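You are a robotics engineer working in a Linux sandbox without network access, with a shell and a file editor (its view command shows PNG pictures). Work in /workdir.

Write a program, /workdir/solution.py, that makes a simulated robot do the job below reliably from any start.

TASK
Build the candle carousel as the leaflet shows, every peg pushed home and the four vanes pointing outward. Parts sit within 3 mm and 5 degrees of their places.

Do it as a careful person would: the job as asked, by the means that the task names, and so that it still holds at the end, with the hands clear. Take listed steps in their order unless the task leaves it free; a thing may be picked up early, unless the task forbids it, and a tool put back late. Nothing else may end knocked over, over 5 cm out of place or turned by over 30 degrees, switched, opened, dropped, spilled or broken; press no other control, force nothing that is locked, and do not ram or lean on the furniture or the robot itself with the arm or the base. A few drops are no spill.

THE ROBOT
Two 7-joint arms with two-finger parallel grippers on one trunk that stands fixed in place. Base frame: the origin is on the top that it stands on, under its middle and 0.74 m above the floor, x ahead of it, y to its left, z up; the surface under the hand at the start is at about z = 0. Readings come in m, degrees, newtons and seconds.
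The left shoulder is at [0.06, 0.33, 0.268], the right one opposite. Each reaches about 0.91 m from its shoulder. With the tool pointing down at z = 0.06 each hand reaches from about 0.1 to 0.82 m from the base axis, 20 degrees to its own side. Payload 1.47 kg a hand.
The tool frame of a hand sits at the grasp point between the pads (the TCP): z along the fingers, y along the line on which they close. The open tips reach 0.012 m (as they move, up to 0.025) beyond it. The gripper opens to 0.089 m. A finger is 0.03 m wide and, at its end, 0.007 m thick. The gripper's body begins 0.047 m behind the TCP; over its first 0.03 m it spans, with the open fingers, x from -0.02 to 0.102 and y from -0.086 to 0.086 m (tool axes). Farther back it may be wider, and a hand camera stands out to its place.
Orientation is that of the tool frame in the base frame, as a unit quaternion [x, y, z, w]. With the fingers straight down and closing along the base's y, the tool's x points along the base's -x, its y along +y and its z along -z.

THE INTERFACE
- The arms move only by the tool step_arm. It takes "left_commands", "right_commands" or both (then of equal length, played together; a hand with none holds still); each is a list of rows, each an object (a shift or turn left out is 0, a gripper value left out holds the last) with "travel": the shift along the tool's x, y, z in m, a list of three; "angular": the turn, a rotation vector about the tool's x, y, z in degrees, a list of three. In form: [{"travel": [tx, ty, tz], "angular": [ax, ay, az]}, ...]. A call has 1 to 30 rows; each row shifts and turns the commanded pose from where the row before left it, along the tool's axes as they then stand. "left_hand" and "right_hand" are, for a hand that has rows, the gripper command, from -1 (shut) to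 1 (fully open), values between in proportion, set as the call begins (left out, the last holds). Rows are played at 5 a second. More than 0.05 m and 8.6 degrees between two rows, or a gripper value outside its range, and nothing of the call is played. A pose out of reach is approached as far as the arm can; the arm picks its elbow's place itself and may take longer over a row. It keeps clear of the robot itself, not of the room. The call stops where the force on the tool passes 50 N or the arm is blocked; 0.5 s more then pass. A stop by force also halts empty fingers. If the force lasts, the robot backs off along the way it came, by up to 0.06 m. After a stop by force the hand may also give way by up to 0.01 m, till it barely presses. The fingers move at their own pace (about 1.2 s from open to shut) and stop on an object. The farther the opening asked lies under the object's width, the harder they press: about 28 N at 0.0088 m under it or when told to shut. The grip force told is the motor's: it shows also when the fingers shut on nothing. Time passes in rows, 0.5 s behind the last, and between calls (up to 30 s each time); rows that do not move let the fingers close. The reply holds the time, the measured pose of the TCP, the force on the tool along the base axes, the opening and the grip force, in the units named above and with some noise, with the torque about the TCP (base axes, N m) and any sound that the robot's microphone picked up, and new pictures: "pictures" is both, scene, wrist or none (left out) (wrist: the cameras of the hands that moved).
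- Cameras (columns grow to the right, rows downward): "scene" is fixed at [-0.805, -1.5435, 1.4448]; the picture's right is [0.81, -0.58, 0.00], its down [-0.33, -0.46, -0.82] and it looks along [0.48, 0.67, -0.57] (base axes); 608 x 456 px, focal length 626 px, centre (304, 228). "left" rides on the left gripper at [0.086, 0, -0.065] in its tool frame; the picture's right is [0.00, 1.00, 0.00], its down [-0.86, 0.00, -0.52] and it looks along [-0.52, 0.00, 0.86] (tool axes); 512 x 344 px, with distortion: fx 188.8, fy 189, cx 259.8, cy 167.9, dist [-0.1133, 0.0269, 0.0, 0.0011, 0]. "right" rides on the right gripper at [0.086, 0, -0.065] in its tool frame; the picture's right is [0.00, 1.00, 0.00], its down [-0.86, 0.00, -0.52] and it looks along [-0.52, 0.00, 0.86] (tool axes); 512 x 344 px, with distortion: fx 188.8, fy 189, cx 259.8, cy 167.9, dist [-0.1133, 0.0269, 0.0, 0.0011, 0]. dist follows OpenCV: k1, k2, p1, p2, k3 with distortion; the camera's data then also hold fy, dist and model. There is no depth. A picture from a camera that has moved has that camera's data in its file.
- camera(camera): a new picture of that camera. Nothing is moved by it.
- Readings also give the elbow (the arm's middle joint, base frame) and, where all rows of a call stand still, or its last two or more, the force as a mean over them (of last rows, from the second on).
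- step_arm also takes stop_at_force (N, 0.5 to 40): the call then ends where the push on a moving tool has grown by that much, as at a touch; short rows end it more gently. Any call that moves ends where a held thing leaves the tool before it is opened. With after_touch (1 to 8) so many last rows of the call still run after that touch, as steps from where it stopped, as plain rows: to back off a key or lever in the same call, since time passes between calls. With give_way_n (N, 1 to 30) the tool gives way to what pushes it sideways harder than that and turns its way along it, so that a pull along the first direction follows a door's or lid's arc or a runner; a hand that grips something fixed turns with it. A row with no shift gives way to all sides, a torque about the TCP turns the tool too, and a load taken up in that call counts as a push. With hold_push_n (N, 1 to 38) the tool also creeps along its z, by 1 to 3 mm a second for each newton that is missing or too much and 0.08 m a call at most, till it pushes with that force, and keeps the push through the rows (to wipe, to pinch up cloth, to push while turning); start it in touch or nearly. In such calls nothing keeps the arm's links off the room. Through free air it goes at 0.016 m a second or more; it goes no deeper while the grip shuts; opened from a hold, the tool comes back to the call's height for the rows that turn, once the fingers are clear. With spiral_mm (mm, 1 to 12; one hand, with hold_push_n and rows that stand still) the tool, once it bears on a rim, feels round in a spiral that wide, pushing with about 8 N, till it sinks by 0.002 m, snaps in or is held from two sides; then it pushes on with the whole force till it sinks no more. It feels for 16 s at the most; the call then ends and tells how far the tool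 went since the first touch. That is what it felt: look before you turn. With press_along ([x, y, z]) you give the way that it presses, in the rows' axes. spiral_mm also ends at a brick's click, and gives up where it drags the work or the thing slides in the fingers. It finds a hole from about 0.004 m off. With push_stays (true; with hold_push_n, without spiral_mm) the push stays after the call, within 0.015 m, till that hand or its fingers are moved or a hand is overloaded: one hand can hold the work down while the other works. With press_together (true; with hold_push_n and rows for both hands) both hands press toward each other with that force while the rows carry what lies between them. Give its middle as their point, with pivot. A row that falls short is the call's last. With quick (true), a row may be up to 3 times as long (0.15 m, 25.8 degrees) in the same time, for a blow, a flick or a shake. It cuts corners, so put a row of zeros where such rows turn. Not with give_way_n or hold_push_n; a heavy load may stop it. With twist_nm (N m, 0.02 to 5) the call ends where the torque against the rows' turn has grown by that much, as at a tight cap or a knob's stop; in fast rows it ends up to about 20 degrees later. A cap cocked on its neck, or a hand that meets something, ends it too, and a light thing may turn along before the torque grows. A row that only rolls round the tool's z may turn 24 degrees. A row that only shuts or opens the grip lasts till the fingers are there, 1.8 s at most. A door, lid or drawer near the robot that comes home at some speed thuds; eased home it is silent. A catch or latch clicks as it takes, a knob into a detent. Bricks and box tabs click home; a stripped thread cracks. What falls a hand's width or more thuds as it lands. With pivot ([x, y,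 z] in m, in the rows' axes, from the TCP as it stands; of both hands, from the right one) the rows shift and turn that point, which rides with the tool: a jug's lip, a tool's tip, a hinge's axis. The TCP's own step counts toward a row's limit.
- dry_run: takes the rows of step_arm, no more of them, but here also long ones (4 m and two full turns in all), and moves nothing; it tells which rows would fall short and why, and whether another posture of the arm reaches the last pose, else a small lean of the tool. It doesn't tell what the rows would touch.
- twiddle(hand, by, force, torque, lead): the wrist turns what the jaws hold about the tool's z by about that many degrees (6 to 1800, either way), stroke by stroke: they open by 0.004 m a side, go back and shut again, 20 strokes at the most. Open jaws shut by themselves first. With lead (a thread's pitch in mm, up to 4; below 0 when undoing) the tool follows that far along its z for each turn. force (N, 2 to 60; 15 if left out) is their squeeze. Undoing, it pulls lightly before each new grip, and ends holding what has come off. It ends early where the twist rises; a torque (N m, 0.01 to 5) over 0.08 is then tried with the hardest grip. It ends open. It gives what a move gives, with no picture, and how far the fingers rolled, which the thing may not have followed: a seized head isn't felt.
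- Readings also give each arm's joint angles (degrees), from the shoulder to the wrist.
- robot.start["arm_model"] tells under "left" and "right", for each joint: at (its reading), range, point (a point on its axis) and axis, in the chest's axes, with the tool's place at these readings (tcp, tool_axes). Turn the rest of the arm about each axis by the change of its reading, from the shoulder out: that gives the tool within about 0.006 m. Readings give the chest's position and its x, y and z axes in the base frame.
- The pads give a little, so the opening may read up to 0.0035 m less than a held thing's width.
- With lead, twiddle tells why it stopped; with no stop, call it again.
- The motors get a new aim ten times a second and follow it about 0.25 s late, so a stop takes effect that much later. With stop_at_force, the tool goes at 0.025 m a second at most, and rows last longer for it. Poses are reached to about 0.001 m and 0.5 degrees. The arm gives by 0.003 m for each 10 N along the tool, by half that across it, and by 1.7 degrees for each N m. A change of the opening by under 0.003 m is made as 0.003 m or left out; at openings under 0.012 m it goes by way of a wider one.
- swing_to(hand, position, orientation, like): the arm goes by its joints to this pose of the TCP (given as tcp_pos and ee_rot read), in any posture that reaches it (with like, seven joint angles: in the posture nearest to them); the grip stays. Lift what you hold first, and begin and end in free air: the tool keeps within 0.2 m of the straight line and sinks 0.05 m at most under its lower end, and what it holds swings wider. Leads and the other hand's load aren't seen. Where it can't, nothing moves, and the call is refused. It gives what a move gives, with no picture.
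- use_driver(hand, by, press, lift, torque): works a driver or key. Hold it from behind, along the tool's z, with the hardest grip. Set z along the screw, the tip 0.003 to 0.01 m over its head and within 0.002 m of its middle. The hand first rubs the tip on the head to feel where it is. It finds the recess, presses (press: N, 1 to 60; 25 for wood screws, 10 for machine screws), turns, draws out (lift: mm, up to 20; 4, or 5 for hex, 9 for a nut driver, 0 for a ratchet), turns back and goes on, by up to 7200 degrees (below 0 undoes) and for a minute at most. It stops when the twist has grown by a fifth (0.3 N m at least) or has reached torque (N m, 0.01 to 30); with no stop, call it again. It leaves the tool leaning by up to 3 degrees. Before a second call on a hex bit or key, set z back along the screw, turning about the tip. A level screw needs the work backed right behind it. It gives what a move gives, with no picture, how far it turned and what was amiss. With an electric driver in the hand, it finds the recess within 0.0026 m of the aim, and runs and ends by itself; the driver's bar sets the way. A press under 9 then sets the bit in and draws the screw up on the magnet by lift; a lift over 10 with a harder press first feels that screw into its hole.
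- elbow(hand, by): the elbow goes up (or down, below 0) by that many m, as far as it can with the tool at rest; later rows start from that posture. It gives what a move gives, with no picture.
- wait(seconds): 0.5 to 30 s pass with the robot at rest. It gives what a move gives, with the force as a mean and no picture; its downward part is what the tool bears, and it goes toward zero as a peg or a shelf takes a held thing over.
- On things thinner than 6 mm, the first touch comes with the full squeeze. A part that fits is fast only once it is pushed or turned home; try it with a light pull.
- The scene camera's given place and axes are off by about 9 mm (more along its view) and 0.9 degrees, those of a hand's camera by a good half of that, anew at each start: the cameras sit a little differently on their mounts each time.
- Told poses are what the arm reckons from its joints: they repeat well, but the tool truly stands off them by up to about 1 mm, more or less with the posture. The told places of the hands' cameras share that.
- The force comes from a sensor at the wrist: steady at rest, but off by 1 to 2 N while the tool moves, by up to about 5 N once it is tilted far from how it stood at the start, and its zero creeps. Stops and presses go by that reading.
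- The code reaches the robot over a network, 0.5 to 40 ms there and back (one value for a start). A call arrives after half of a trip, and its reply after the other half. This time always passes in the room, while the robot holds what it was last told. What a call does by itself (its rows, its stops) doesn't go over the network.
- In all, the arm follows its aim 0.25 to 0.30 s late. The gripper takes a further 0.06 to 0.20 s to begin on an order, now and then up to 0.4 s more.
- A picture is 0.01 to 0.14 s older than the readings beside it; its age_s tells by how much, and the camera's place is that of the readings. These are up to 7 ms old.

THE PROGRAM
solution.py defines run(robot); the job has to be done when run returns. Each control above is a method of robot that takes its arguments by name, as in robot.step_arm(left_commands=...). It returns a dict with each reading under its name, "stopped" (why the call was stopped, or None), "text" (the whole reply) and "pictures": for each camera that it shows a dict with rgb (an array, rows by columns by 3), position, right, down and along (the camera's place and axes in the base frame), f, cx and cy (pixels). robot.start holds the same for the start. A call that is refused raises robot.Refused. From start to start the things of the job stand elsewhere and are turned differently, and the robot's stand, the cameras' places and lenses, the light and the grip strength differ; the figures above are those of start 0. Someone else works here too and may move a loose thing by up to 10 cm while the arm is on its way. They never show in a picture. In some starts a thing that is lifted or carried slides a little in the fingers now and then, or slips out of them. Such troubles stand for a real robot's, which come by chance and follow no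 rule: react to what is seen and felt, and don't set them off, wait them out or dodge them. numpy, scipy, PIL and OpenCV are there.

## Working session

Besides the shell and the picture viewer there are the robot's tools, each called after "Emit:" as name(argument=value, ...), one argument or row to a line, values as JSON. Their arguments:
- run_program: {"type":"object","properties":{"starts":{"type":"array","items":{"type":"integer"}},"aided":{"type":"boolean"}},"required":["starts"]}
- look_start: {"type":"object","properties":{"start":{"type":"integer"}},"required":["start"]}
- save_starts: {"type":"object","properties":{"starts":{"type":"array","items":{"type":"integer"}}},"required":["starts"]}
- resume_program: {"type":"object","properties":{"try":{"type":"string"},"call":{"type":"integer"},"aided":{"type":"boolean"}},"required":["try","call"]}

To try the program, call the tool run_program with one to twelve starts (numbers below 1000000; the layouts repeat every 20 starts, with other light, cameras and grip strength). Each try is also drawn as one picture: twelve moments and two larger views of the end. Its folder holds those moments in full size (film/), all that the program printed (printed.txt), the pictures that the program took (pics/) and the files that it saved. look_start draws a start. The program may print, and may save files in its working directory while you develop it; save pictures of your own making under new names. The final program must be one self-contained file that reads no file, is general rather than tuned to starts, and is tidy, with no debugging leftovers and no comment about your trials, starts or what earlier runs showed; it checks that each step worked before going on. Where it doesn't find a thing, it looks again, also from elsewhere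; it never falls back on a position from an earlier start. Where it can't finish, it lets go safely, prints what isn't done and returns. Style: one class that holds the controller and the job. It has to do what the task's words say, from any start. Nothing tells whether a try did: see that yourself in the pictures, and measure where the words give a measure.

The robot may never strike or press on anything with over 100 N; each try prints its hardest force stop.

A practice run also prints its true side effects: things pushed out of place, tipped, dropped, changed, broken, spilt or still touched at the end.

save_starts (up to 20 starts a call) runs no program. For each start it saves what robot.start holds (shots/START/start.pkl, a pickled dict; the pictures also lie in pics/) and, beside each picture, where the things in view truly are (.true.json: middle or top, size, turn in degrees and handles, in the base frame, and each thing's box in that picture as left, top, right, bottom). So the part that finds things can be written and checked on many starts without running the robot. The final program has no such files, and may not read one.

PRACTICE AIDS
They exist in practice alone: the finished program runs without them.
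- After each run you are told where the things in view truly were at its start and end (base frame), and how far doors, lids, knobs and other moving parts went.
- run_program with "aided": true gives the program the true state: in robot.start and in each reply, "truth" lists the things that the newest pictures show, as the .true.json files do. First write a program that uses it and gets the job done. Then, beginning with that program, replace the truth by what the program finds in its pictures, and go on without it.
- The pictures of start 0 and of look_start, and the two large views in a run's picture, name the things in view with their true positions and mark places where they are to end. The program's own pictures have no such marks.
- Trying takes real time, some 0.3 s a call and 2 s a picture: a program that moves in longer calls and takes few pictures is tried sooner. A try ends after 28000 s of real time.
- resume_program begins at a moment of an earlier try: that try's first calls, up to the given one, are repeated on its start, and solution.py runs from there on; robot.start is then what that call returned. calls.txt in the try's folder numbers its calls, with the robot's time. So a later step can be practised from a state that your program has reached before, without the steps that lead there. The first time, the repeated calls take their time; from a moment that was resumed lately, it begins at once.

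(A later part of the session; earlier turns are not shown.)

Emit:
run_program(
  starts=[217,320,321,326,329,330,331,334,335,338],
  aided=true,
)

```text
start 217: the program ran to its end; ended at 1462 s after 1002 calls; force stops 0; side effects: none; picture: runs/028_start217/film.png
truly, at the start (base frame, m): carousel base middle [0.25, -0.091, 0.028], turned -94.0 degrees; tree spindle middle [0.286, 0.122, 0.102], turned -110.0 degrees; turned pillar middle [0.315, 0.19, 0.082], turned -90.0 degrees; turned pillar middle [0.315, 0.245, 0.082], turned -90.0 degrees; yoke bar middle [0.395, 0.165, 0.02], turned -90.0 degrees; rotor hub middle [0.407, -0.048, 0.022], turned 91.0 degrees; wooden vane middle [0.185, -0.283, 0.024], turned 121.0 degrees; wooden vane middle [0.275, -0.253, 0.028], turned -90.0 degrees; wooden vane middle [0.335, -0.253, 0.028], turned -90.0 degrees; wooden vane middle [0.415, -0.231, 0.024], turned 83.0 degrees; carousel candle middle [0.23, 0.115, 0.05], turned -90.0 degrees; carousel candle middle [0.23, 0.16, 0.05], turned -90.0 degrees; carousel candle middle [0.23, 0.205, 0.05], turned -90.0 degrees; carousel candle middle [0.23, 0.25, 0.05], turned -90.0 degrees; leaflet middle [0.55, -0.225, 0.133], turned -90.0 degrees; parts board middle [0.29, -0.025, 0.014], turned -90.0 degrees
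truly, at the end (base frame, m): carousel base middle [0.25, -0.091, 0.028], turned -94.0 degrees; tree spindle middle [0.25, -0.091, 0.118], turned -138.0 degrees; turned pillar middle [0.253, -0.041, 0.098], turned 26.0 degrees; turned pillar middle [0.246, -0.141, 0.098], turned -153.0 degrees; yoke bar middle [0.25, -0.091, 0.161], turned -94.0 degrees; rotor hub middle [0.25, -0.091, 0.193], turned -49.0 degrees; wooden vane middle [0.296, -0.051, 0.203], turned 41.0 degrees; wooden vane middle [0.21, -0.045, 0.203], turned 131.0 degrees; wooden vane middle [0.204, -0.131, 0.203], turned -139.0 degrees; wooden vane middle [0.29, -0.137, 0.203], turned -49.0 degrees; carousel candle middle [0.195, -0.131, 0.066], turned -154.0 degrees; carousel candle middle [0.305, -0.051, 0.066], turned -4.0 degrees; carousel candle middle [0.299, -0.138, 0.066], turned 26.0 degrees; carousel candle middle [0.201, -0.044, 0.066], turned 101.0 degrees
The carousel is built.

start 320: the program ran to its end; ended at 1497 s after 945 calls; force stops 0; side effects: none; picture: runs/028_start320/film.png
truly, at the start (base frame, m): carousel base middle [0.275, -0.025, 0.028], turned -90.0 degrees; tree spindle middle [0.32, 0.115, 0.102], turned -90.0 degrees; turned pillar middle [0.315, 0.19, 0.082], turned -90.0 degrees; turned pillar middle [0.315, 0.245, 0.082], turned -90.0 degrees; yoke bar middle [0.395, 0.165, 0.02], turned -90.0 degrees; rotor hub middle [0.39, -0.14, 0.022], turned -90.0 degrees; wooden vane middle [0.055, -0.196, 0.012], turned 22.0 degrees; wooden vane middle [0.275, -0.253, 0.028], turned -90.0 degrees; wooden vane middle [0.335, -0.253, 0.028], turned -90.0 degrees; wooden vane middle [0.395, -0.253, 0.028], turned -90.0 degrees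; carousel candle middle [0.23, 0.115, 0.05], turned -90.0 degrees; carousel candle middle [0.23, 0.16, 0.05], turned -90.0 degrees; carousel candle middle [0.23, 0.205, 0.05], turned -90.0 degrees; carousel candle middle [0.23, 0.25, 0.05], turned -90.0 degrees; leaflet middle [0.556, -0.207, 0.133], turned -90.0 degrees; yellow t-shirt middle [0.574, 0.136, 0.035], its own corners (two of the hem, then the upper outer ends) [[0.598, 0.076, 0.001], [0.551, 0.127, 0.001], [0.585, 0.242, 0.001], [0.613, 0.16, 0.001]], the middle of its top edge [0.595, 0.152, 0.077], 17% lying open
truly, at the end (base frame, m): carousel base middle [0.275, -0.025, 0.028], turned -90.0 degrees; tree spindle middle [0.276, -0.025, 0.118], turned -121.0 degrees; turned pillar middle [0.275, -0.075, 0.098], turned -102.0 degrees; turned pillar middle [0.275, 0.025, 0.098], turned 17.0 degrees; yoke bar middle [0.275, -0.025, 0.161], turned -90.0 degrees; rotor hub middle [0.276, -0.025, 0.193], turned 135.0 degrees; wooden vane middle [0.319, 0.018, 0.202], turned 45.0 degrees; wooden vane middle [0.233, 0.018, 0.203], turned 135.0 degrees; wooden vane middle [0.233, -0.068, 0.203], turned -135.0 degrees; wooden vane middle [0.319, -0.068, 0.203], turned -45.0 degrees; carousel candle middle [0.223, -0.069, 0.066], turned -105.0 degrees; carousel candle middle [0.327, 0.019, 0.066], turned 28.0 degrees; carousel candle middle [0.223, 0.018, 0.066], turned 120.0 degrees; carousel candle middle [0.328, -0.069, 0.066], turned -57.0 degrees
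Setback: the vane is not where it was.
Setback: no pillar is in sight that a hand can take.
Setback: no pillar is in sight that a hand can take.
The carousel is built.

start 321: the program ran to its end; ended at 1153 s after 805 calls; force stops 0; side effects: none; picture: runs/028_start321/film.png
truly, at the start (base frame, m): carousel base middle [0.234, -0.039, 0.028], turned 107.0 degrees; tree spindle middle [0.32, 0.115, 0.102], turned -90.0 degrees; turned pillar middle [0.315, 0.19, 0.082], turned -90.0 degrees; turned pillar middle [0.315, 0.245, 0.082], turned -90.0 degrees; yoke bar middle [0.395, 0.165, 0.02], turned -90.0 degrees; rotor hub middle [0.402, -0.067, 0.022], turned 7.0 degrees; wooden vane middle [0.173, -0.248, 0.024], turned 111.0 degrees; wooden vane middle [0.275, -0.253, 0.028], turned -90.0 degrees; wooden vane middle [0.335, -0.253, 0.028], turned -90.0 degrees; wooden vane middle [0.395, -0.253, 0.028], turned -90.0 degrees; carousel candle middle [0.23, 0.115, 0.05], turned -90.0 degrees; carousel candle middle [0.23, 0.16, 0.05], turned -90.0 degrees; carousel candle middle [0.23, 0.205, 0.05], turned -90.0 degrees; carousel candle middle [0.23, 0.25, 0.05], turned -90.0 degrees; leaflet middle [0.55, -0.225, 0.133], turned -90.0 degrees; yellow t-shirt middle [0.574, 0.136, 0.035], its own corners (two of the hem, then the upper outer ends) [[0.598, 0.076, 0.001], [0.551, 0.127, 0.001], [0.585, 0.242, 0.001], [0.613, 0.16, 0.001]], the middle of its top edge [0.595, 0.152, 0.077], 17% lying open
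truly, at the end (base frame, m): carousel base middle [0.234, -0.039, 0.028], turned 107.0 degrees; tree spindle middle [0.234, -0.039, 0.118], turned -119.0 degrees; turned pillar middle [0.249, -0.087, 0.098], turned -87.0 degrees; turned pillar middle [0.22, 0.009, 0.098], turned 3.0 degrees; yoke bar middle [0.234, -0.039, 0.161], turned -73.0 degrees; rotor hub middle [0.234, -0.039, 0.193], turned -120.0 degrees; wooden vane middle [0.264, 0.014, 0.203], turned 60.0 degrees; wooden vane middle [0.181, -0.009, 0.203], turned 150.0 degrees; wooden vane middle [0.204, -0.092, 0.203], turned -120.0 degrees; wooden vane middle [0.287, -0.069, 0.203], turned -30.0 degrees; carousel candle middle [0.271, 0.018, 0.066], turned -148.0 degrees; carousel candle middle [0.197, -0.097, 0.066], turned -179.0 degrees; carousel candle middle [0.297, -0.066, 0.066], turned -28.0 degrees; carousel candle middle [0.172, -0.013, 0.066], turned 168.0 degrees
The carousel is built.

start 326: the program ran to its end; ended at 1219 s after 841 calls; force stops 0; side effects: none; picture: runs/028_start326/film.png
truly, at the start (base frame, m): carousel base middle [0.275, -0.025, 0.028], turned -90.0 degrees; tree spindle middle [0.32, 0.115, 0.102], turned -90.0 degrees; turned pillar middle [0.315, 0.19, 0.082], turned -90.0 degrees; turned pillar middle [0.315, 0.245, 0.082], turned -90.0 degrees; yoke bar middle [0.404, 0.127, 0.02], turned 91.0 degrees; rotor hub middle [0.39, -0.14, 0.022], turned -90.0 degrees; wooden vane middle [0.128, -0.231, 0.013], turned -130.0 degrees; wooden vane middle [0.275, -0.253, 0.028], turned -90.0 degrees; wooden vane middle [0.335, -0.253, 0.028], turned -90.0 degrees; wooden vane middle [0.395, -0.253, 0.028], turned -90.0 degrees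; carousel candle middle [0.23, 0.115, 0.05], turned -90.0 degrees; carousel candle middle [0.23, 0.16, 0.05], turned -90.0 degrees; carousel candle middle [0.23, 0.205, 0.05], turned -90.0 degrees; carousel candle middle [0.23, 0.25, 0.05], turned -90.0 degrees; leaflet middle [0.55, -0.225, 0.133], turned -90.0 degrees; yellow t-shirt middle [0.574, 0.136, 0.035], its own corners (two of the hem, then the upper outer ends) [[0.598, 0.076, 0.001], [0.551, 0.127, 0.001], [0.585, 0.242, 0.001], [0.613, 0.16, 0.001]], the middle of its top edge [0.595, 0.152, 0.077], 17% lying open
truly, at the end (base frame, m): carousel base middle [0.275, -0.025, 0.028], turned -90.0 degrees; tree spindle middle [0.275, -0.025, 0.118], turned -105.0 degrees; turned pillar middle [0.275, -0.075, 0.098], turned -90.0 degrees; turned pillar middle [0.275, 0.025, 0.098], turned 16.0 degrees; yoke bar middle [0.275, -0.025, 0.161], turned 90.0 degrees; rotor hub middle [0.275, -0.025, 0.193], turned 135.0 degrees; wooden vane middle [0.232, -0.068, 0.203], turned -135.0 degrees; wooden vane middle [0.232, 0.018, 0.203], turned 135.0 degrees; wooden vane middle [0.318, -0.068, 0.203], turned -45.0 degrees; wooden vane middle [0.318, 0.017, 0.203], turned 45.0 degrees; carousel candle middle [0.223, -0.069, 0.066], turned -105.0 degrees; carousel candle middle [0.327, 0.019, 0.066], turned 29.0 degrees; carousel candle middle [0.223, 0.018, 0.066], turned 135.0 degrees; carousel candle middle [0.327, -0.069, 0.066], turned -44.0 degrees
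The carousel is built.

start 329: the program ran to its end; ended at 1279 s after 910 calls; force stops 0; side effects: none; picture: runs/028_start329/film.png
truly, at the start (base frame, m): carousel base middle [0.293, -0.014, 0.028], turned 89.0 degrees; tree spindle middle [0.431, 0.007, 0.102], turned 110.0 degrees; turned pillar middle [0.365, 0.24, 0.082], turned -90.0 degrees; turned pillar middle [0.365, 0.295, 0.082], turned -90.0 degrees; yoke bar middle [0.426, 0.198, 0.02], turned -73.0 degrees; rotor hub middle [0.44, -0.09, 0.022], turned -90.0 degrees; wooden vane middle [0.157, -0.198, 0.007], turned -105.0 degrees; wooden vane middle [0.325, -0.203, 0.028], turned -90.0 degrees; wooden vane middle [0.385, -0.203, 0.028], turned -90.0 degrees; wooden vane middle [0.445, -0.203, 0.028], turned -90.0 degrees; carousel candle middle [0.28, 0.165, 0.05], turned -90.0 degrees; carousel candle middle [0.28, 0.21, 0.05], turned -90.0 degrees; carousel candle middle [0.28, 0.255, 0.05], turned -90.0 degrees; carousel candle middle [0.28, 0.3, 0.05], turned -90.0 degrees; yellow t-shirt middle [0.624, 0.186, 0.035], its own corners (two of the hem, then the upper outer ends) [[0.648, 0.126, 0.001], [0.601, 0.177, 0.001], [0.635, 0.292, 0.001], [0.663, 0.211, 0.001]], the middle of its top edge [0.645, 0.202, 0.077], 17% lying open; parts board middle [0.34, 0.025, 0.014], turned -90.0 degrees
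truly, at the end (base frame, m): carousel base middle [0.293, -0.014, 0.028], turned 89.0 degrees; tree spindle middle [0.293, -0.014, 0.118], turned 88.0 degrees; turned pillar middle [0.292, -0.064, 0.098], turned -91.0 degrees; turned pillar middle [0.294, 0.036, 0.098], turned -1.0 degrees; yoke bar middle [0.293, -0.014, 0.161], turned -91.0 degrees; rotor hub middle [0.293, -0.014, 0.193], turned -136.0 degrees; wooden vane middle [0.249, -0.056, 0.203], turned -136.0 degrees; wooden vane middle [0.251, 0.03, 0.203], turned 134.0 degrees; wooden vane middle [0.335, -0.057, 0.203], turned -46.0 degrees; wooden vane middle [0.337, 0.029, 0.203], turned 44.0 degrees; carousel candle middle [0.24, -0.057, 0.066], turned 149.0 degrees; carousel candle middle [0.346, 0.029, 0.066], turned -16.0 degrees; carousel candle middle [0.242, 0.031, 0.066], turned 134.0 degrees; carousel candle middle [0.345, -0.059, 0.066], turned -60.0 degrees
The carousel is built.

start 330: the program ran to its end; ended at 1163 s after 785 calls; force stops 0; side effects: none; picture: runs/028_start330/film.png
truly, at the start (base frame, m): carousel base middle [0.325, 0.025, 0.028], turned -90.0 degrees; tree spindle middle [0.37, 0.165, 0.102], turned -90.0 degrees; turned pillar middle [0.365, 0.24, 0.082], turned -90.0 degrees; turned pillar middle [0.365, 0.295, 0.082], turned -90.0 degrees; yoke bar middle [0.445, 0.215, 0.02], turned -90.0 degrees; rotor hub middle [0.44, -0.09, 0.022], turned -90.0 degrees; wooden vane middle [0.203, -0.172, 0.015], turned -60.0 degrees; wooden vane middle [0.325, -0.203, 0.028], turned -90.0 degrees; wooden vane middle [0.385, -0.203, 0.028], turned -90.0 degrees; wooden vane middle [0.445, -0.203, 0.028], turned -90.0 degrees; carousel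 candle middle [0.28, 0.165, 0.05], turned -90.0 degrees; carousel candle middle [0.28, 0.21, 0.05], turned -90.0 degrees; carousel candle middle [0.28, 0.255, 0.05], turned -90.0 degrees; carousel candle middle [0.28, 0.3, 0.05], turned -90.0 degrees; leaflet middle [0.6, -0.175, 0.133], turned -90.0 degrees; parts board middle [0.34, 0.025, 0.014], turned -90.0 degrees
truly, at the end (base frame, m): carousel base middle [0.325, 0.025, 0.028], turned -90.0 degrees; tree spindle middle [0.325, 0.025, 0.118], turned -121.0 degrees; turned pillar middle [0.325, -0.025, 0.098], turned -76.0 degrees; turned pillar middle [0.325, 0.075, 0.098], turned 0.0 degrees; yoke bar middle [0.325, 0.025, 0.161], turned -90.0 degrees; rotor hub middle [0.325, 0.025, 0.193], turned 135.0 degrees; wooden vane middle [0.282, -0.018, 0.203], turned -135.0 degrees; wooden vane middle [0.282, 0.068, 0.202], turned 135.0 degrees; wooden vane middle [0.368, -0.018, 0.203], turned -45.0 degrees; wooden vane middle [0.368, 0.068, 0.203], turned 45.0 degrees; carousel candle middle [0.273, -0.019, 0.066], turned 14.0 degrees; carousel candle middle [0.378, 0.069, 0.066], turned 29.0 degrees; carousel candle middle [0.273, 0.068, 0.066], turned 135.0 degrees; carousel candle middle [0.377, -0.019, 0.066], turned -57.0 degrees
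The carousel is built.

start 331: the program ran to its end; ended at 1183 s after 835 calls; force stops 0; side effects: none; picture: runs/028_start331/film.png
truly, at the start (base frame, m): carousel base middle [0.304, -0.005, 0.028], turned 20.0 degrees; tree spindle middle [0.37, 0.165, 0.102], turned -90.0 degrees; turned pillar middle [0.365, 0.24, 0.082], turned -90.0 degrees; turned pillar middle [0.365, 0.295, 0.082], turned -90.0 degrees; yoke bar middle [0.445, 0.215, 0.02], turned -90.0 degrees; rotor hub middle [0.469, 0.089, 0.022], turned -87.0 degrees; wooden vane middle [0.213, -0.187, 0.024], turned -94.0 degrees; wooden vane middle [0.325, -0.203, 0.028], turned -90.0 degrees; wooden vane middle [0.385, -0.203, 0.028], turned -90.0 degrees; wooden vane middle [0.445, -0.203, 0.028], turned -90.0 degrees; carousel candle middle [0.28, 0.165, 0.05], turned -90.0 degrees; carousel candle middle [0.28, 0.21, 0.05], turned -90.0 degrees; carousel candle middle [0.28, 0.255, 0.05], turned -90.0 degrees; carousel candle middle [0.28, 0.3, 0.05], turned -90.0 degrees; leaflet middle [0.6, -0.175, 0.133], turned -90.0 degrees; parts board middle [0.34, 0.025, 0.014], turned -90.0 degrees
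truly, at the end (base frame, m): carousel base middle [0.304, -0.005, 0.028], turned 20.0 degrees; tree spindle middle [0.304, -0.005, 0.118], turned -129.0 degrees; turned pillar middle [0.351, 0.012, 0.098], turned 5.0 degrees; turned pillar middle [0.257, -0.022, 0.098], turned 125.0 degrees; yoke bar middle [0.304, -0.005, 0.161], turned 20.0 degrees; rotor hub middle [0.304, -0.005, 0.193], turned 63.0 degrees; wooden vane middle [0.331, 0.049, 0.203], turned 63.0 degrees; wooden vane middle [0.25, 0.022, 0.203], turned 153.0 degrees; wooden vane middle [0.277, -0.06, 0.203], turned -117.0 degrees; wooden vane middle [0.358, -0.033, 0.203], turned -27.0 degrees; carousel candle middle [0.327, 0.059, 0.066], turned 108.0 degrees; carousel candle middle [0.281, -0.069, 0.066], turned -115.0 degrees; carousel candle middle [0.363, -0.039, 0.066], turned -86.0 degrees; carousel candle middle [0.245, 0.029, 0.066], turned 80.0 degrees
The carousel is built.

start 334: the program ran to its end; ended at 1383 s after 1015 calls; force stops 0; side effects: none; picture: runs/028_start334/film.png
truly, at the start (base frame, m): carousel base middle [0.275, -0.025, 0.028], turned -90.0 degrees; tree spindle middle [0.32, 0.115, 0.102], turned -90.0 degrees; turned pillar middle [0.315, 0.19, 0.082], turned -90.0 degrees; turned pillar middle [0.315, 0.245, 0.082], turned -90.0 degrees; yoke bar middle [0.428, 0.1, 0.02], turned 93.0 degrees; rotor hub middle [0.39, -0.14, 0.022], turned -90.0 degrees; wooden vane middle [0.189, -0.233, 0.024], turned -19.0 degrees; wooden vane middle [0.263, -0.138, 0.024], turned -12.0 degrees; wooden vane middle [0.335, -0.253, 0.028], turned -90.0 degrees; wooden vane middle [0.395, -0.253, 0.028], turned -90.0 degrees; carousel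 candle middle [0.23, 0.115, 0.05], turned -90.0 degrees; carousel candle middle [0.23, 0.16, 0.05], turned -90.0 degrees; carousel candle middle [0.23, 0.205, 0.05], turned -90.0 degrees; carousel candle middle [0.23, 0.25, 0.05], turned -90.0 degrees; leaflet middle [0.55, -0.225, 0.133], turned -90.0 degrees; yellow t-shirt middle [0.574, 0.136, 0.035], its own corners (two of the hem, then the upper outer ends) [[0.598, 0.076, 0.001], [0.551, 0.127, 0.001], [0.585, 0.242, 0.001], [0.613, 0.16, 0.001]], the middle of its top edge [0.595, 0.152, 0.077], 17% lying open
truly, at the end (base frame, m): carousel base middle [0.275, -0.025, 0.028], turned -90.0 degrees; tree spindle middle [0.275, -0.025, 0.118], turned -105.0 degrees; turned pillar middle [0.275, -0.075, 0.098], turned -91.0 degrees; turned pillar middle [0.275, 0.025, 0.098], turned 15.0 degrees; yoke bar middle [0.275, -0.026, 0.161], turned 90.0 degrees; rotor hub middle [0.276, -0.025, 0.193], turned 136.0 degrees; wooden vane middle [0.318, 0.019, 0.202], turned 46.0 degrees; wooden vane middle [0.232, 0.017, 0.203], turned 136.0 degrees; wooden vane middle [0.234, -0.069, 0.203], turned -134.0 degrees; wooden vane middle [0.32, -0.067, 0.203], turned -44.0 degrees; carousel candle middle [0.223, -0.069, 0.066], turned 2.0 degrees; carousel candle middle [0.327, 0.019, 0.066], turned 30.0 degrees; carousel candle middle [0.223, 0.018, 0.066], turned 135.0 degrees; carousel candle middle [0.327, -0.069, 0.066], turned -59.0 degrees
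The carousel is built.

start 335: the program ran to its end; ended at 1178 s after 811 calls; force stops 0; side effects: none; picture: runs/028_start335/film.png
truly, at the start (base frame, m): carousel base middle [0.325, 0.025, 0.028], turned -90.0 degrees; tree spindle middle [0.37, 0.165, 0.102], turned -90.0 degrees; turned pillar middle [0.365, 0.24, 0.082], turned -90.0 degrees; turned pillar middle [0.365, 0.295, 0.082], turned -90.0 degrees; yoke bar middle [0.445, 0.215, 0.02], turned -90.0 degrees; rotor hub middle [0.327, -0.105, 0.022], turned 96.0 degrees; wooden vane middle [0.216, -0.226, 0.016], turned 171.0 degrees; wooden vane middle [0.325, -0.203, 0.028], turned -90.0 degrees; wooden vane middle [0.385, -0.203, 0.028], turned -90.0 degrees; wooden vane middle [0.445, -0.203, 0.028], turned -90.0 degrees; carousel candle middle [0.28, 0.165, 0.05], turned -90.0 degrees; carousel candle middle [0.28, 0.21, 0.05], turned -90.0 degrees; carousel candle middle [0.28, 0.255, 0.05], turned -90.0 degrees; carousel candle middle [0.28, 0.3, 0.05], turned -90.0 degrees; leaflet middle [0.6, -0.175, 0.133], turned -90.0 degrees; parts board middle [0.34, 0.025, 0.014], turned -90.0 degrees
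truly, at the end (base frame, m): carousel base middle [0.325, 0.025, 0.028], turned -90.0 degrees; tree spindle middle [0.325, 0.024, 0.118], turned -121.0 degrees; turned pillar middle [0.325, 0.075, 0.098], turned 15.0 degrees; yoke bar middle [0.325, 0.024, 0.161], turned -90.0 degrees; rotor hub middle [0.325, 0.024, 0.193], turned -135.0 degrees; wooden vane middle [0.368, 0.067, 0.203], turned 45.0 degrees; wooden vane middle [0.282, 0.067, 0.203], turned 135.0 degrees; wooden vane middle [0.281, -0.019, 0.202], turned -135.0 degrees; wooden vane middle [0.367, -0.019, 0.203], turned -45.0 degrees; carousel candle middle [0.273, -0.019, 0.066], turned 1.0 degrees; carousel candle middle [0.377, 0.068, 0.066], turned 30.0 degrees; carousel candle middle [0.273, 0.068, 0.066], turned 135.0 degrees; carousel candle middle [0.377, -0.019, 0.066], turned -59.0 degrees
The carousel is built.

start 338: the program ran to its end; ended at 1283 s after 871 calls; force stops 0; side effects: none; picture: runs/028_start338/film.png
truly, at the start (base frame, m): carousel base middle [0.31, -0.01, 0.028], turned -95.0 degrees; tree spindle middle [0.384, 0.151, 0.102], turned -90.0 degrees; turned pillar middle [0.379, 0.226, 0.082], turned -90.0 degrees; turned pillar middle [0.379, 0.281, 0.082], turned -90.0 degrees; yoke bar middle [0.459, 0.201, 0.02], turned -90.0 degrees; rotor hub middle [0.471, -0.026, 0.022], turned 179.0 degrees; wooden vane middle [0.176, -0.176, 0.012], turned 86.0 degrees; wooden vane middle [0.339, -0.217, 0.028], turned -90.0 degrees; wooden vane middle [0.399, -0.217, 0.028], turned -90.0 degrees; wooden vane middle [0.459, -0.217, 0.028], turned -90.0 degrees; carousel candle middle [0.294, 0.151, 0.05], turned -90.0 degrees; carousel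 candle middle [0.294, 0.196, 0.05], turned -90.0 degrees; carousel candle middle [0.294, 0.241, 0.05], turned -90.0 degrees; carousel candle middle [0.294, 0.286, 0.05], turned -90.0 degrees; yellow t-shirt middle [0.624, 0.186, 0.035], its own corners (two of the hem, then the upper outer ends) [[0.648, 0.126, 0.001], [0.601, 0.177, 0.001], [0.635, 0.292, 0.001], [0.663, 0.21, 0.001]], the middle of its top edge [0.645, 0.202, 0.077], 17% lying open; leaflet middle [0.601, -0.175, 0.133], turned -90.0 degrees
truly, at the end (base frame, m): carousel base middle [0.31, -0.01, 0.028], turned -95.0 degrees; tree spindle middle [0.31, -0.011, 0.118], turned -110.0 degrees; turned pillar middle [0.306, -0.06, 0.098], turned -95.0 degrees; turned pillar middle [0.314, 0.039, 0.098], turned -5.0 degrees; yoke bar middle [0.31, -0.011, 0.161], turned -95.0 degrees; rotor hub middle [0.31, -0.011, 0.193], turned 130.0 degrees; wooden vane middle [0.271, 0.035, 0.203], turned 130.0 degrees; carousel candle middle [0.254, -0.05, 0.066], turned -155.0 degrees; carousel candle middle [0.262, 0.038, 0.066], turned -170.0 degrees; carousel candle middle [0.366, 0.029, 0.066], turned -20.0 degrees
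Setback: the left hand fell short of its aim.
The carousel is built.
```

```bash
cd /workdir && cut -c1-330 runs/028_start320/log.txt | grep -n "!!\|==\|plan\|unconv\|seen\|survey" | head -60; echo; grep -n -B14 -A6 "!!" runs/028_start338/log.txt | cut -c1-330; tail -22 runs/028_start338/log.txt | cut -c1-200
```

```text
1:   0.0   0.7  survey
26:  52.7  28.8  == pick spindle call 25
27:  86.1  29.2   plan ('left', '[321 115 171] yaw 135 tilt 0', 'site', [0, 0, 143], 'w', 7.8, 25.8, 'ho', 0, 'cost 3.3') dry 3
32: 109.1  30.7  == deliver left call 44
43: 143.6  32.5  == pick pillar call 72
45: 149.9  33.0   plan ('left', '[316 191 131] yaw 105 tilt 0', 'site', [0, 0, 108], 'w', 16, 34, 'ho', 0, 'cost 3.0') dry 8
50: 172.3  34.2  == deliver left call 92
61: 210.0  36.6  == pick pillar call 120
63: 217.1  37.4   plan ('left', '[318 244 131] yaw 150 tilt 15', 'site', [0, 0, 108], 'w', 16, 34, 'ho', 0, 'cost 2.4') dry 14
68: 238.1  38.4  == deliver left call 140
79: 273.7  40.6  == pick yoke call 167
80: 281.9  41.2   plan ('left', '[397 166  41] yaw 90 tilt 1', 'site', [0, 0, 8], 'w', 24, 42, 'ho', 0, 'cost 5.8') dry 21
85: 308.6  42.1  == deliver left call 192
97: 409.4  44.6  == pick candle call 276
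98: 416.3  61.8   plan ('left', '[227 114  84] yaw 30 tilt 15', 'site', [0, 0, 56], 'w', 14, 32, 'ho', 0, 'cost 5.1') dry 34
103: 458.4  62.6  == deliver left call 305
114: 497.3  64.7  == pick candle call 336
115: 505.4  67.9   plan ('left', '[230 157  84] yaw 75 tilt 14', 'site', [0, 0, 56], 'w', 14, 32, 'ho', 0, 'cost 3.8') dry 41
120: 530.0  68.8  == deliver left call 357
131: 568.5  70.9  == pick candle call 385
132: 575.4  72.8   plan ('left', '[234 203  85] yaw 135 tilt 15', 'site', [0, 0, 56], 'w', 14, 32, 'ho', 0, 'cost 3.3') dry 47
137: 599.1  73.5  == deliver left call 406
148: 638.3  75.5  == pick candle call 435
149: 646.3  77.5   plan ('left', '[235 248  84] yaw 150 tilt 15', 'site', [0, 0, 56], 'w', 14, 32, 'ho', 0, 'cost 5.0') dry 54
154: 669.3  78.2  == deliver left call 455
165: 749.5  80.5  == pick hub call 521
166: 756.5  83.5   plan ('right', '[ 391 -139   38] yaw -0 tilt 0', 'site', [0, 0, 10], 'w', 57, 75, 'ho', 0, 'cost 6.1') dry 59
171: 785.9  84.5  == deliver right call 542
186: 846.9  87.5  == pick vane call 590
187: 852.2  87.9   plan ('right', '[ 276 -221   58] yaw -90 tilt 4', 'site', [10.0, 0.0, 6.0], 'w', 12, 30, 'ho', 0, 'cost 8.2') dry 65
192: 875.5  89.2  == deliver right call 610
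203: 919.3  91.3  == pick vane call 643
205: 925.8  91.8   plan ('right', '[ 336 -222   58] yaw -90 tilt 4', 'site', [10.0, 0.0, 6.0], 'w', 12, 30, 'ho', 0, 'cost 9.9') dry 73
210: 947.9  93.1  == deliver right call 665
221: 986.6  95.3  == pick vane call 696
222: 991.6  95.7   plan ('right', '[ 396 -221   58] yaw -90 tilt 4', 'site', [10.0, 0.0, 6.0], 'w', 12, 30, 'ho', 0, 'cost 8.8') dry 79
227:1015.4  97.1  == deliver right call 716
241:1054.3 100.0  == pick vane call 747
242:1060.9 100.6   plan ('right', '[  95 -197   39] yaw -138 tilt 46', 'site', [70.0, -10.0, 1.0], 'w', 1.6, 13.6, 'ho', 1, 'cost 51.3') dry 88
244:1071.7 101.7     unconvincing vane [  57 -195   12] yaw 21 tilt 74.5 err [1.9 1.4 0.0] true 22/77.0 sc 0.55 n 86 c 0.53
245:1071.7 101.7    !! take RuntimeError('the vane is not where it was')
246:1077.8 101.7  survey
256:1126.8 105.1   seen base [276 -25  30] yaw 90 tilt 0.2 err [1.1 0.2 2.0] true -90/0.0 sc 0.62 n 1570 c 0.80
257:1126.8 105.1   seen base [276 -25  30] yaw 90 tilt 0.2 err [1.1 0.2 2.0] true -90/0.0 sc 0.62 n 1570 c 0.80
258:1126.8 106.9   seen spindle [276 -26 119] yaw -121 tilt 0.7 err [0.9 0.5 1.3] true -121/0.0 sc 0.73 n 317 c 0.75
259:1126.8 107.3   seen pillar [276 -75 100] yaw -15 tilt 0.3 err [ 1.2 -0.1  2.3] true -102/0.0 sc 0.71 n 130 c 0.78
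260:1126.8 107.6   seen pillar [276  25 100] yaw 105 tilt 0.1 err [0.9 0.3 2.3] true 17/0.0 sc 0.77 n 151 c 0.90
261:1126.8 108.0   seen yoke [276 -25 162] yaw 91 tilt 0.4 err [ 1.1 -0.1  1.4] true -90/0.0 sc 0.78 n 353 c 0.88
262:1126.8 108.2   seen candle [224 -69  68] yaw -15 tilt 0.4 err [0.7 0.2 1.8] true -105/0.0 sc 0.88 n 116 c 0.82
263:1126.8 108.3   seen candle [328  19  68] yaw 120 tilt 0.3 err [1.0 0.2 1.9] true 28/0.0 sc 0.87 n 94 c 0.82
264:1126.8 108.5   seen candle [223  19  68] yaw -150 tilt 0.4 err [0.4 0.9 1.9] true 120/0.0 sc 0.90 n 92 c 0.85
265:1126.8 108.7   seen candle [328 -69  68] yaw 30 tilt 0.6 err [0.3 0.4 1.7] true -57/0.0 sc 0.81 n 88 c 0.74
266:1126.8 109.0   seen hub [276 -26 194] yaw 135 tilt 1.5 err [0.6 0.2 1.0] true 135/1.0 sc 0.80 n 425 c 0.89
267:1126.8 109.2   seen vane [232  17 205] yaw 135 tilt 2.5 err [ 0.5 -0.1  1.8] true 135/3.0 sc 0.80 n 610 c 0.98
268:1126.8 109.4   seen vane [233 -69 203] yaw -135 tilt 3.1 err [ 0.9 -0.1  1.1] true -135/3.0 sc 0.81 n 511 c 0.98
269:1126.8 109.7   seen vane [319 -69 204] yaw -45 tilt 3.6 err [0.8 0.0 0.9] true -45/3.0 sc 0.76 n 485 c 0.97
270:1126.8 109.8   unconvincing vane [ 215 -252   28] yaw -91 tilt 3.6 err [160.1 -56.3  15.5] true 22/77.0 sc 0.08 n 231 c 0.18
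271:1126.8 109.9   unconvincing vane [ 276 -252   27] yaw -90 tilt 4.0 err [220.6 -56.2  15.2] true 22/77.0 sc 0.08 n 255 c 0.17
272:1126.8 110.0   unconvincing vane [ 336 -252   28] yaw -89 tilt 3.5 err [  18.5 -183.2 -175.4] true -45/3.0 sc 0.06 n 317 c 0.15
273:1126.8 110.2   unconvincing vane [ 396 -252   27] yaw -90 tilt 4.2 err [  78.0 -183.2 -175.9] true -45/3.0 sc 0.06 n 291 c 0.15

157- 630.9  74.7  == deliver left call 435
158- 632.0  74.8   look 45 left [297 284 145] yaw 150 tilt 15
159- 632.0  75.0   load candle [293 286 110] yaw -0 tilt 0.3 err [-1.2  1.1 -0.1] true -90/0.0 sc 0.66 n 46 c 0.83 moved [-0.0  0.0 -0.0  0.0  0.0 -0.0]
160- 632.0  75.2   seat [362 -59 101] yaw 175 tilt 15 cost 2.0
161- 639.7  75.5    look 46 left [363 -58 127] yaw 175 tilt 15
162- 639.7  75.9    load candle [358 -57  92] yaw 25 tilt 0.2 err [-1.2  0.6  0.2] true -65/1.0 sc 0.78 n 46 c 0.88 moved [-0.0  0.1 -0.0 -0.0 -0.0  0.0]
163- 639.7  76.3    sight base [310 -10  28] yaw -95 tilt 0.1 err [-0.4  0.0  0.1] true -95/0.0 sc 0.62 n 353 c 0.88 ; spindle [310 -10 119] yaw -110 tilt 0.3 err [0.1 0.1 0.6] true -110/0.0 sc 0.67 n 158 c 0.87
164- 663.3  76.3    feed True [1:0.1,0.3] (-0.6,-0.1,12.7|-1.1,-0.5,0.8) (-0.6,0.1,10.6|-1.3,-0.3,0.5) (-0.5,-0.0,0.0|-0.6,0.5,2.4) (-0.5,0.0,0.1|-1.0,1.3,4.6) (-0.3,-0.2,0.0|-0.8,0.7,2.6)
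165- 669.3  76.4    look 47 left [378 -60 158] yaw 176 tilt 15
166- 669.3  76.8    sight base [310 -10  28] yaw -95 tilt 0.1 err [-0.0 -0.2 -0.0] true -95/0.0 sc 0.60 n 312 c 0.88 ; spindle [311 -10 118] yaw -110 tilt 0.4 err [ 0.6 -0.3  0.4] true -110/0.0 sc 0.76 n 197 c 0.87
167- 669.3  77.1   seated candle [358 -58  66] yaw 25 tilt 0.5 err [-1.1 -0.1 -0.1] true -64/0.0 sc 0.82 n 45 c 0.93
168- 669.3  77.1  == pick hub call 465
169- 672.2  77.1   NOTE left hand out of reach, approached as far as the arm can: row 8 (row 8: joint 1 at its end (1 is at the shoulder); short by 0.019 m and 1.0 degrees)
170- 672.2  77.1   residual [19.3  0.9]
171: 672.2  77.1  !! pick RuntimeError('the left hand fell short of its aim')
172- 672.2  77.1  survey
173- 679.0  77.2   look 48 left [246 107 270] yaw 45 tilt 15
174- 683.4  77.4   look 49 left [253 198 270] yaw 135 tilt 15
175- 687.6  77.5   look 50 left [325  63 270] yaw -145 tilt 15
176- 691.6  77.6   look 51 left [254 198 270] yaw -70 tilt 15
177- 705.6  77.7   look 52 right [ 245 -108  270] yaw -45 tilt 15
1260.3 124.8   look 100 right [ 252 -198  270] yaw -135 tilt 15
1264.5 124.9   look 101 right [325 -64 270] yaw 145 tilt 15
1268.5 125.0   look 102 right [ 251 -199  270] yaw 70 tilt 15
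1268.5 132.0  mounts [ -0.0  -4.1 -13.5  -0.0   0.2  -0.0] [-2.4 -6.0 -4.6  0.7 -0.1 -0.1] told [0.0 0.0 0.0] [0.0 0.0 0.0]
1268.5 132.0     board [353  11  14] yaw -0 tilt 0.0 err [-1.2 -0.3 -0.0] true -90/0.0 sc 0.82 n 6415 c -1.00 
1268.5 132.0     base [309 -10  28] yaw -95 tilt 0.2 err [-1.2 -0.3 -0.3] true -95/0.0 sc 0.64 n 1665 c 0.80 
1268.5 132.0     spindle [309 -10 118] yaw -111 tilt 0.2 err [-0.9  0.6  0.2] true -110/0.0 sc 0.67 n 35 c 0.87 HOME
1268.5 132.0     pillar [305 -60  99] yaw -5 tilt 0.5 err [-1.1 -0.4  0.6] true -95/0.0 sc 0.81 n 77 c 0.98 HOME
1268.5 132.0     pillar [313  39  99] yaw 85 tilt 0.0 err [-0.6  0.2  0.7] true -5/0.0 sc 0.77 n 102 c 0.96 HOME
1268.5 132.0     yoke [309 -11 162] yaw 85 tilt 0.3 err [-0.8  0.3  0.7] true -95/0.0 sc 0.81 n 167 c 0.95 HOME
1268.5 132.0     candle [253 -49  66] yaw -65 tilt 0.4 err [-1.2  0.7  0.1] true -155/0.0 sc 0.00 n 0 c 0.92 HOME
1268.5 132.0     candle [261  38  66] yaw -80 tilt 0.2 err [-1.5 -0.4  0.3] true -170/0.0 sc 0.91 n 20 c 0.92 HOME
1268.5 132.0     candle [365  29  66] yaw 70 tilt 0.3 err [-1.4 -0.2 -0.1] true -20/0.0 sc 0.00 n 0 c 0.91 HOME
1268.5 132.0     candle [357 -58  66] yaw 25 tilt 0.1 err [-1.6 -0.3  0.1] true -64/0.0 sc 0.86 n 19 c 0.93 HOME
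1268.5 132.0     hub [309 -11 194] yaw 130 tilt 0.7 err [-1.1  0.2  0.8] true 130/1.0 sc 0.73 n 71 c 0.97 HOME
1268.5 132.0     vane [270  35 205] yaw 130 tilt 2.4 err [-1.4  0.4  1.6] true 130/2.0 sc 0.80 n 121 c 0.97 HOME
1268.5 132.0     vane [263 -50 203] yaw -140 tilt 2.6 err [-1.2 -0.0  1.2] true -140/3.0 sc 0.88 n 125 c 0.95 HOME
1268.5 132.0     vane [348 -57 204] yaw -50 tilt 3.9 err [-1.3 -0.0  0.8] true -50/3.0 sc 0.78 n 158 c 0.96 HOME
1268.5 132.0     vane [355  28 204] yaw 40 tilt 2.4 err [-0.7 -0.0  1.3] true 40/2.0 sc 0.84 n 94 c 0.96 HOME
1268.5 132.0  == true call 868
1268.5 132.0  truing False
1283.1 132.0  end calls 871 views 103
```

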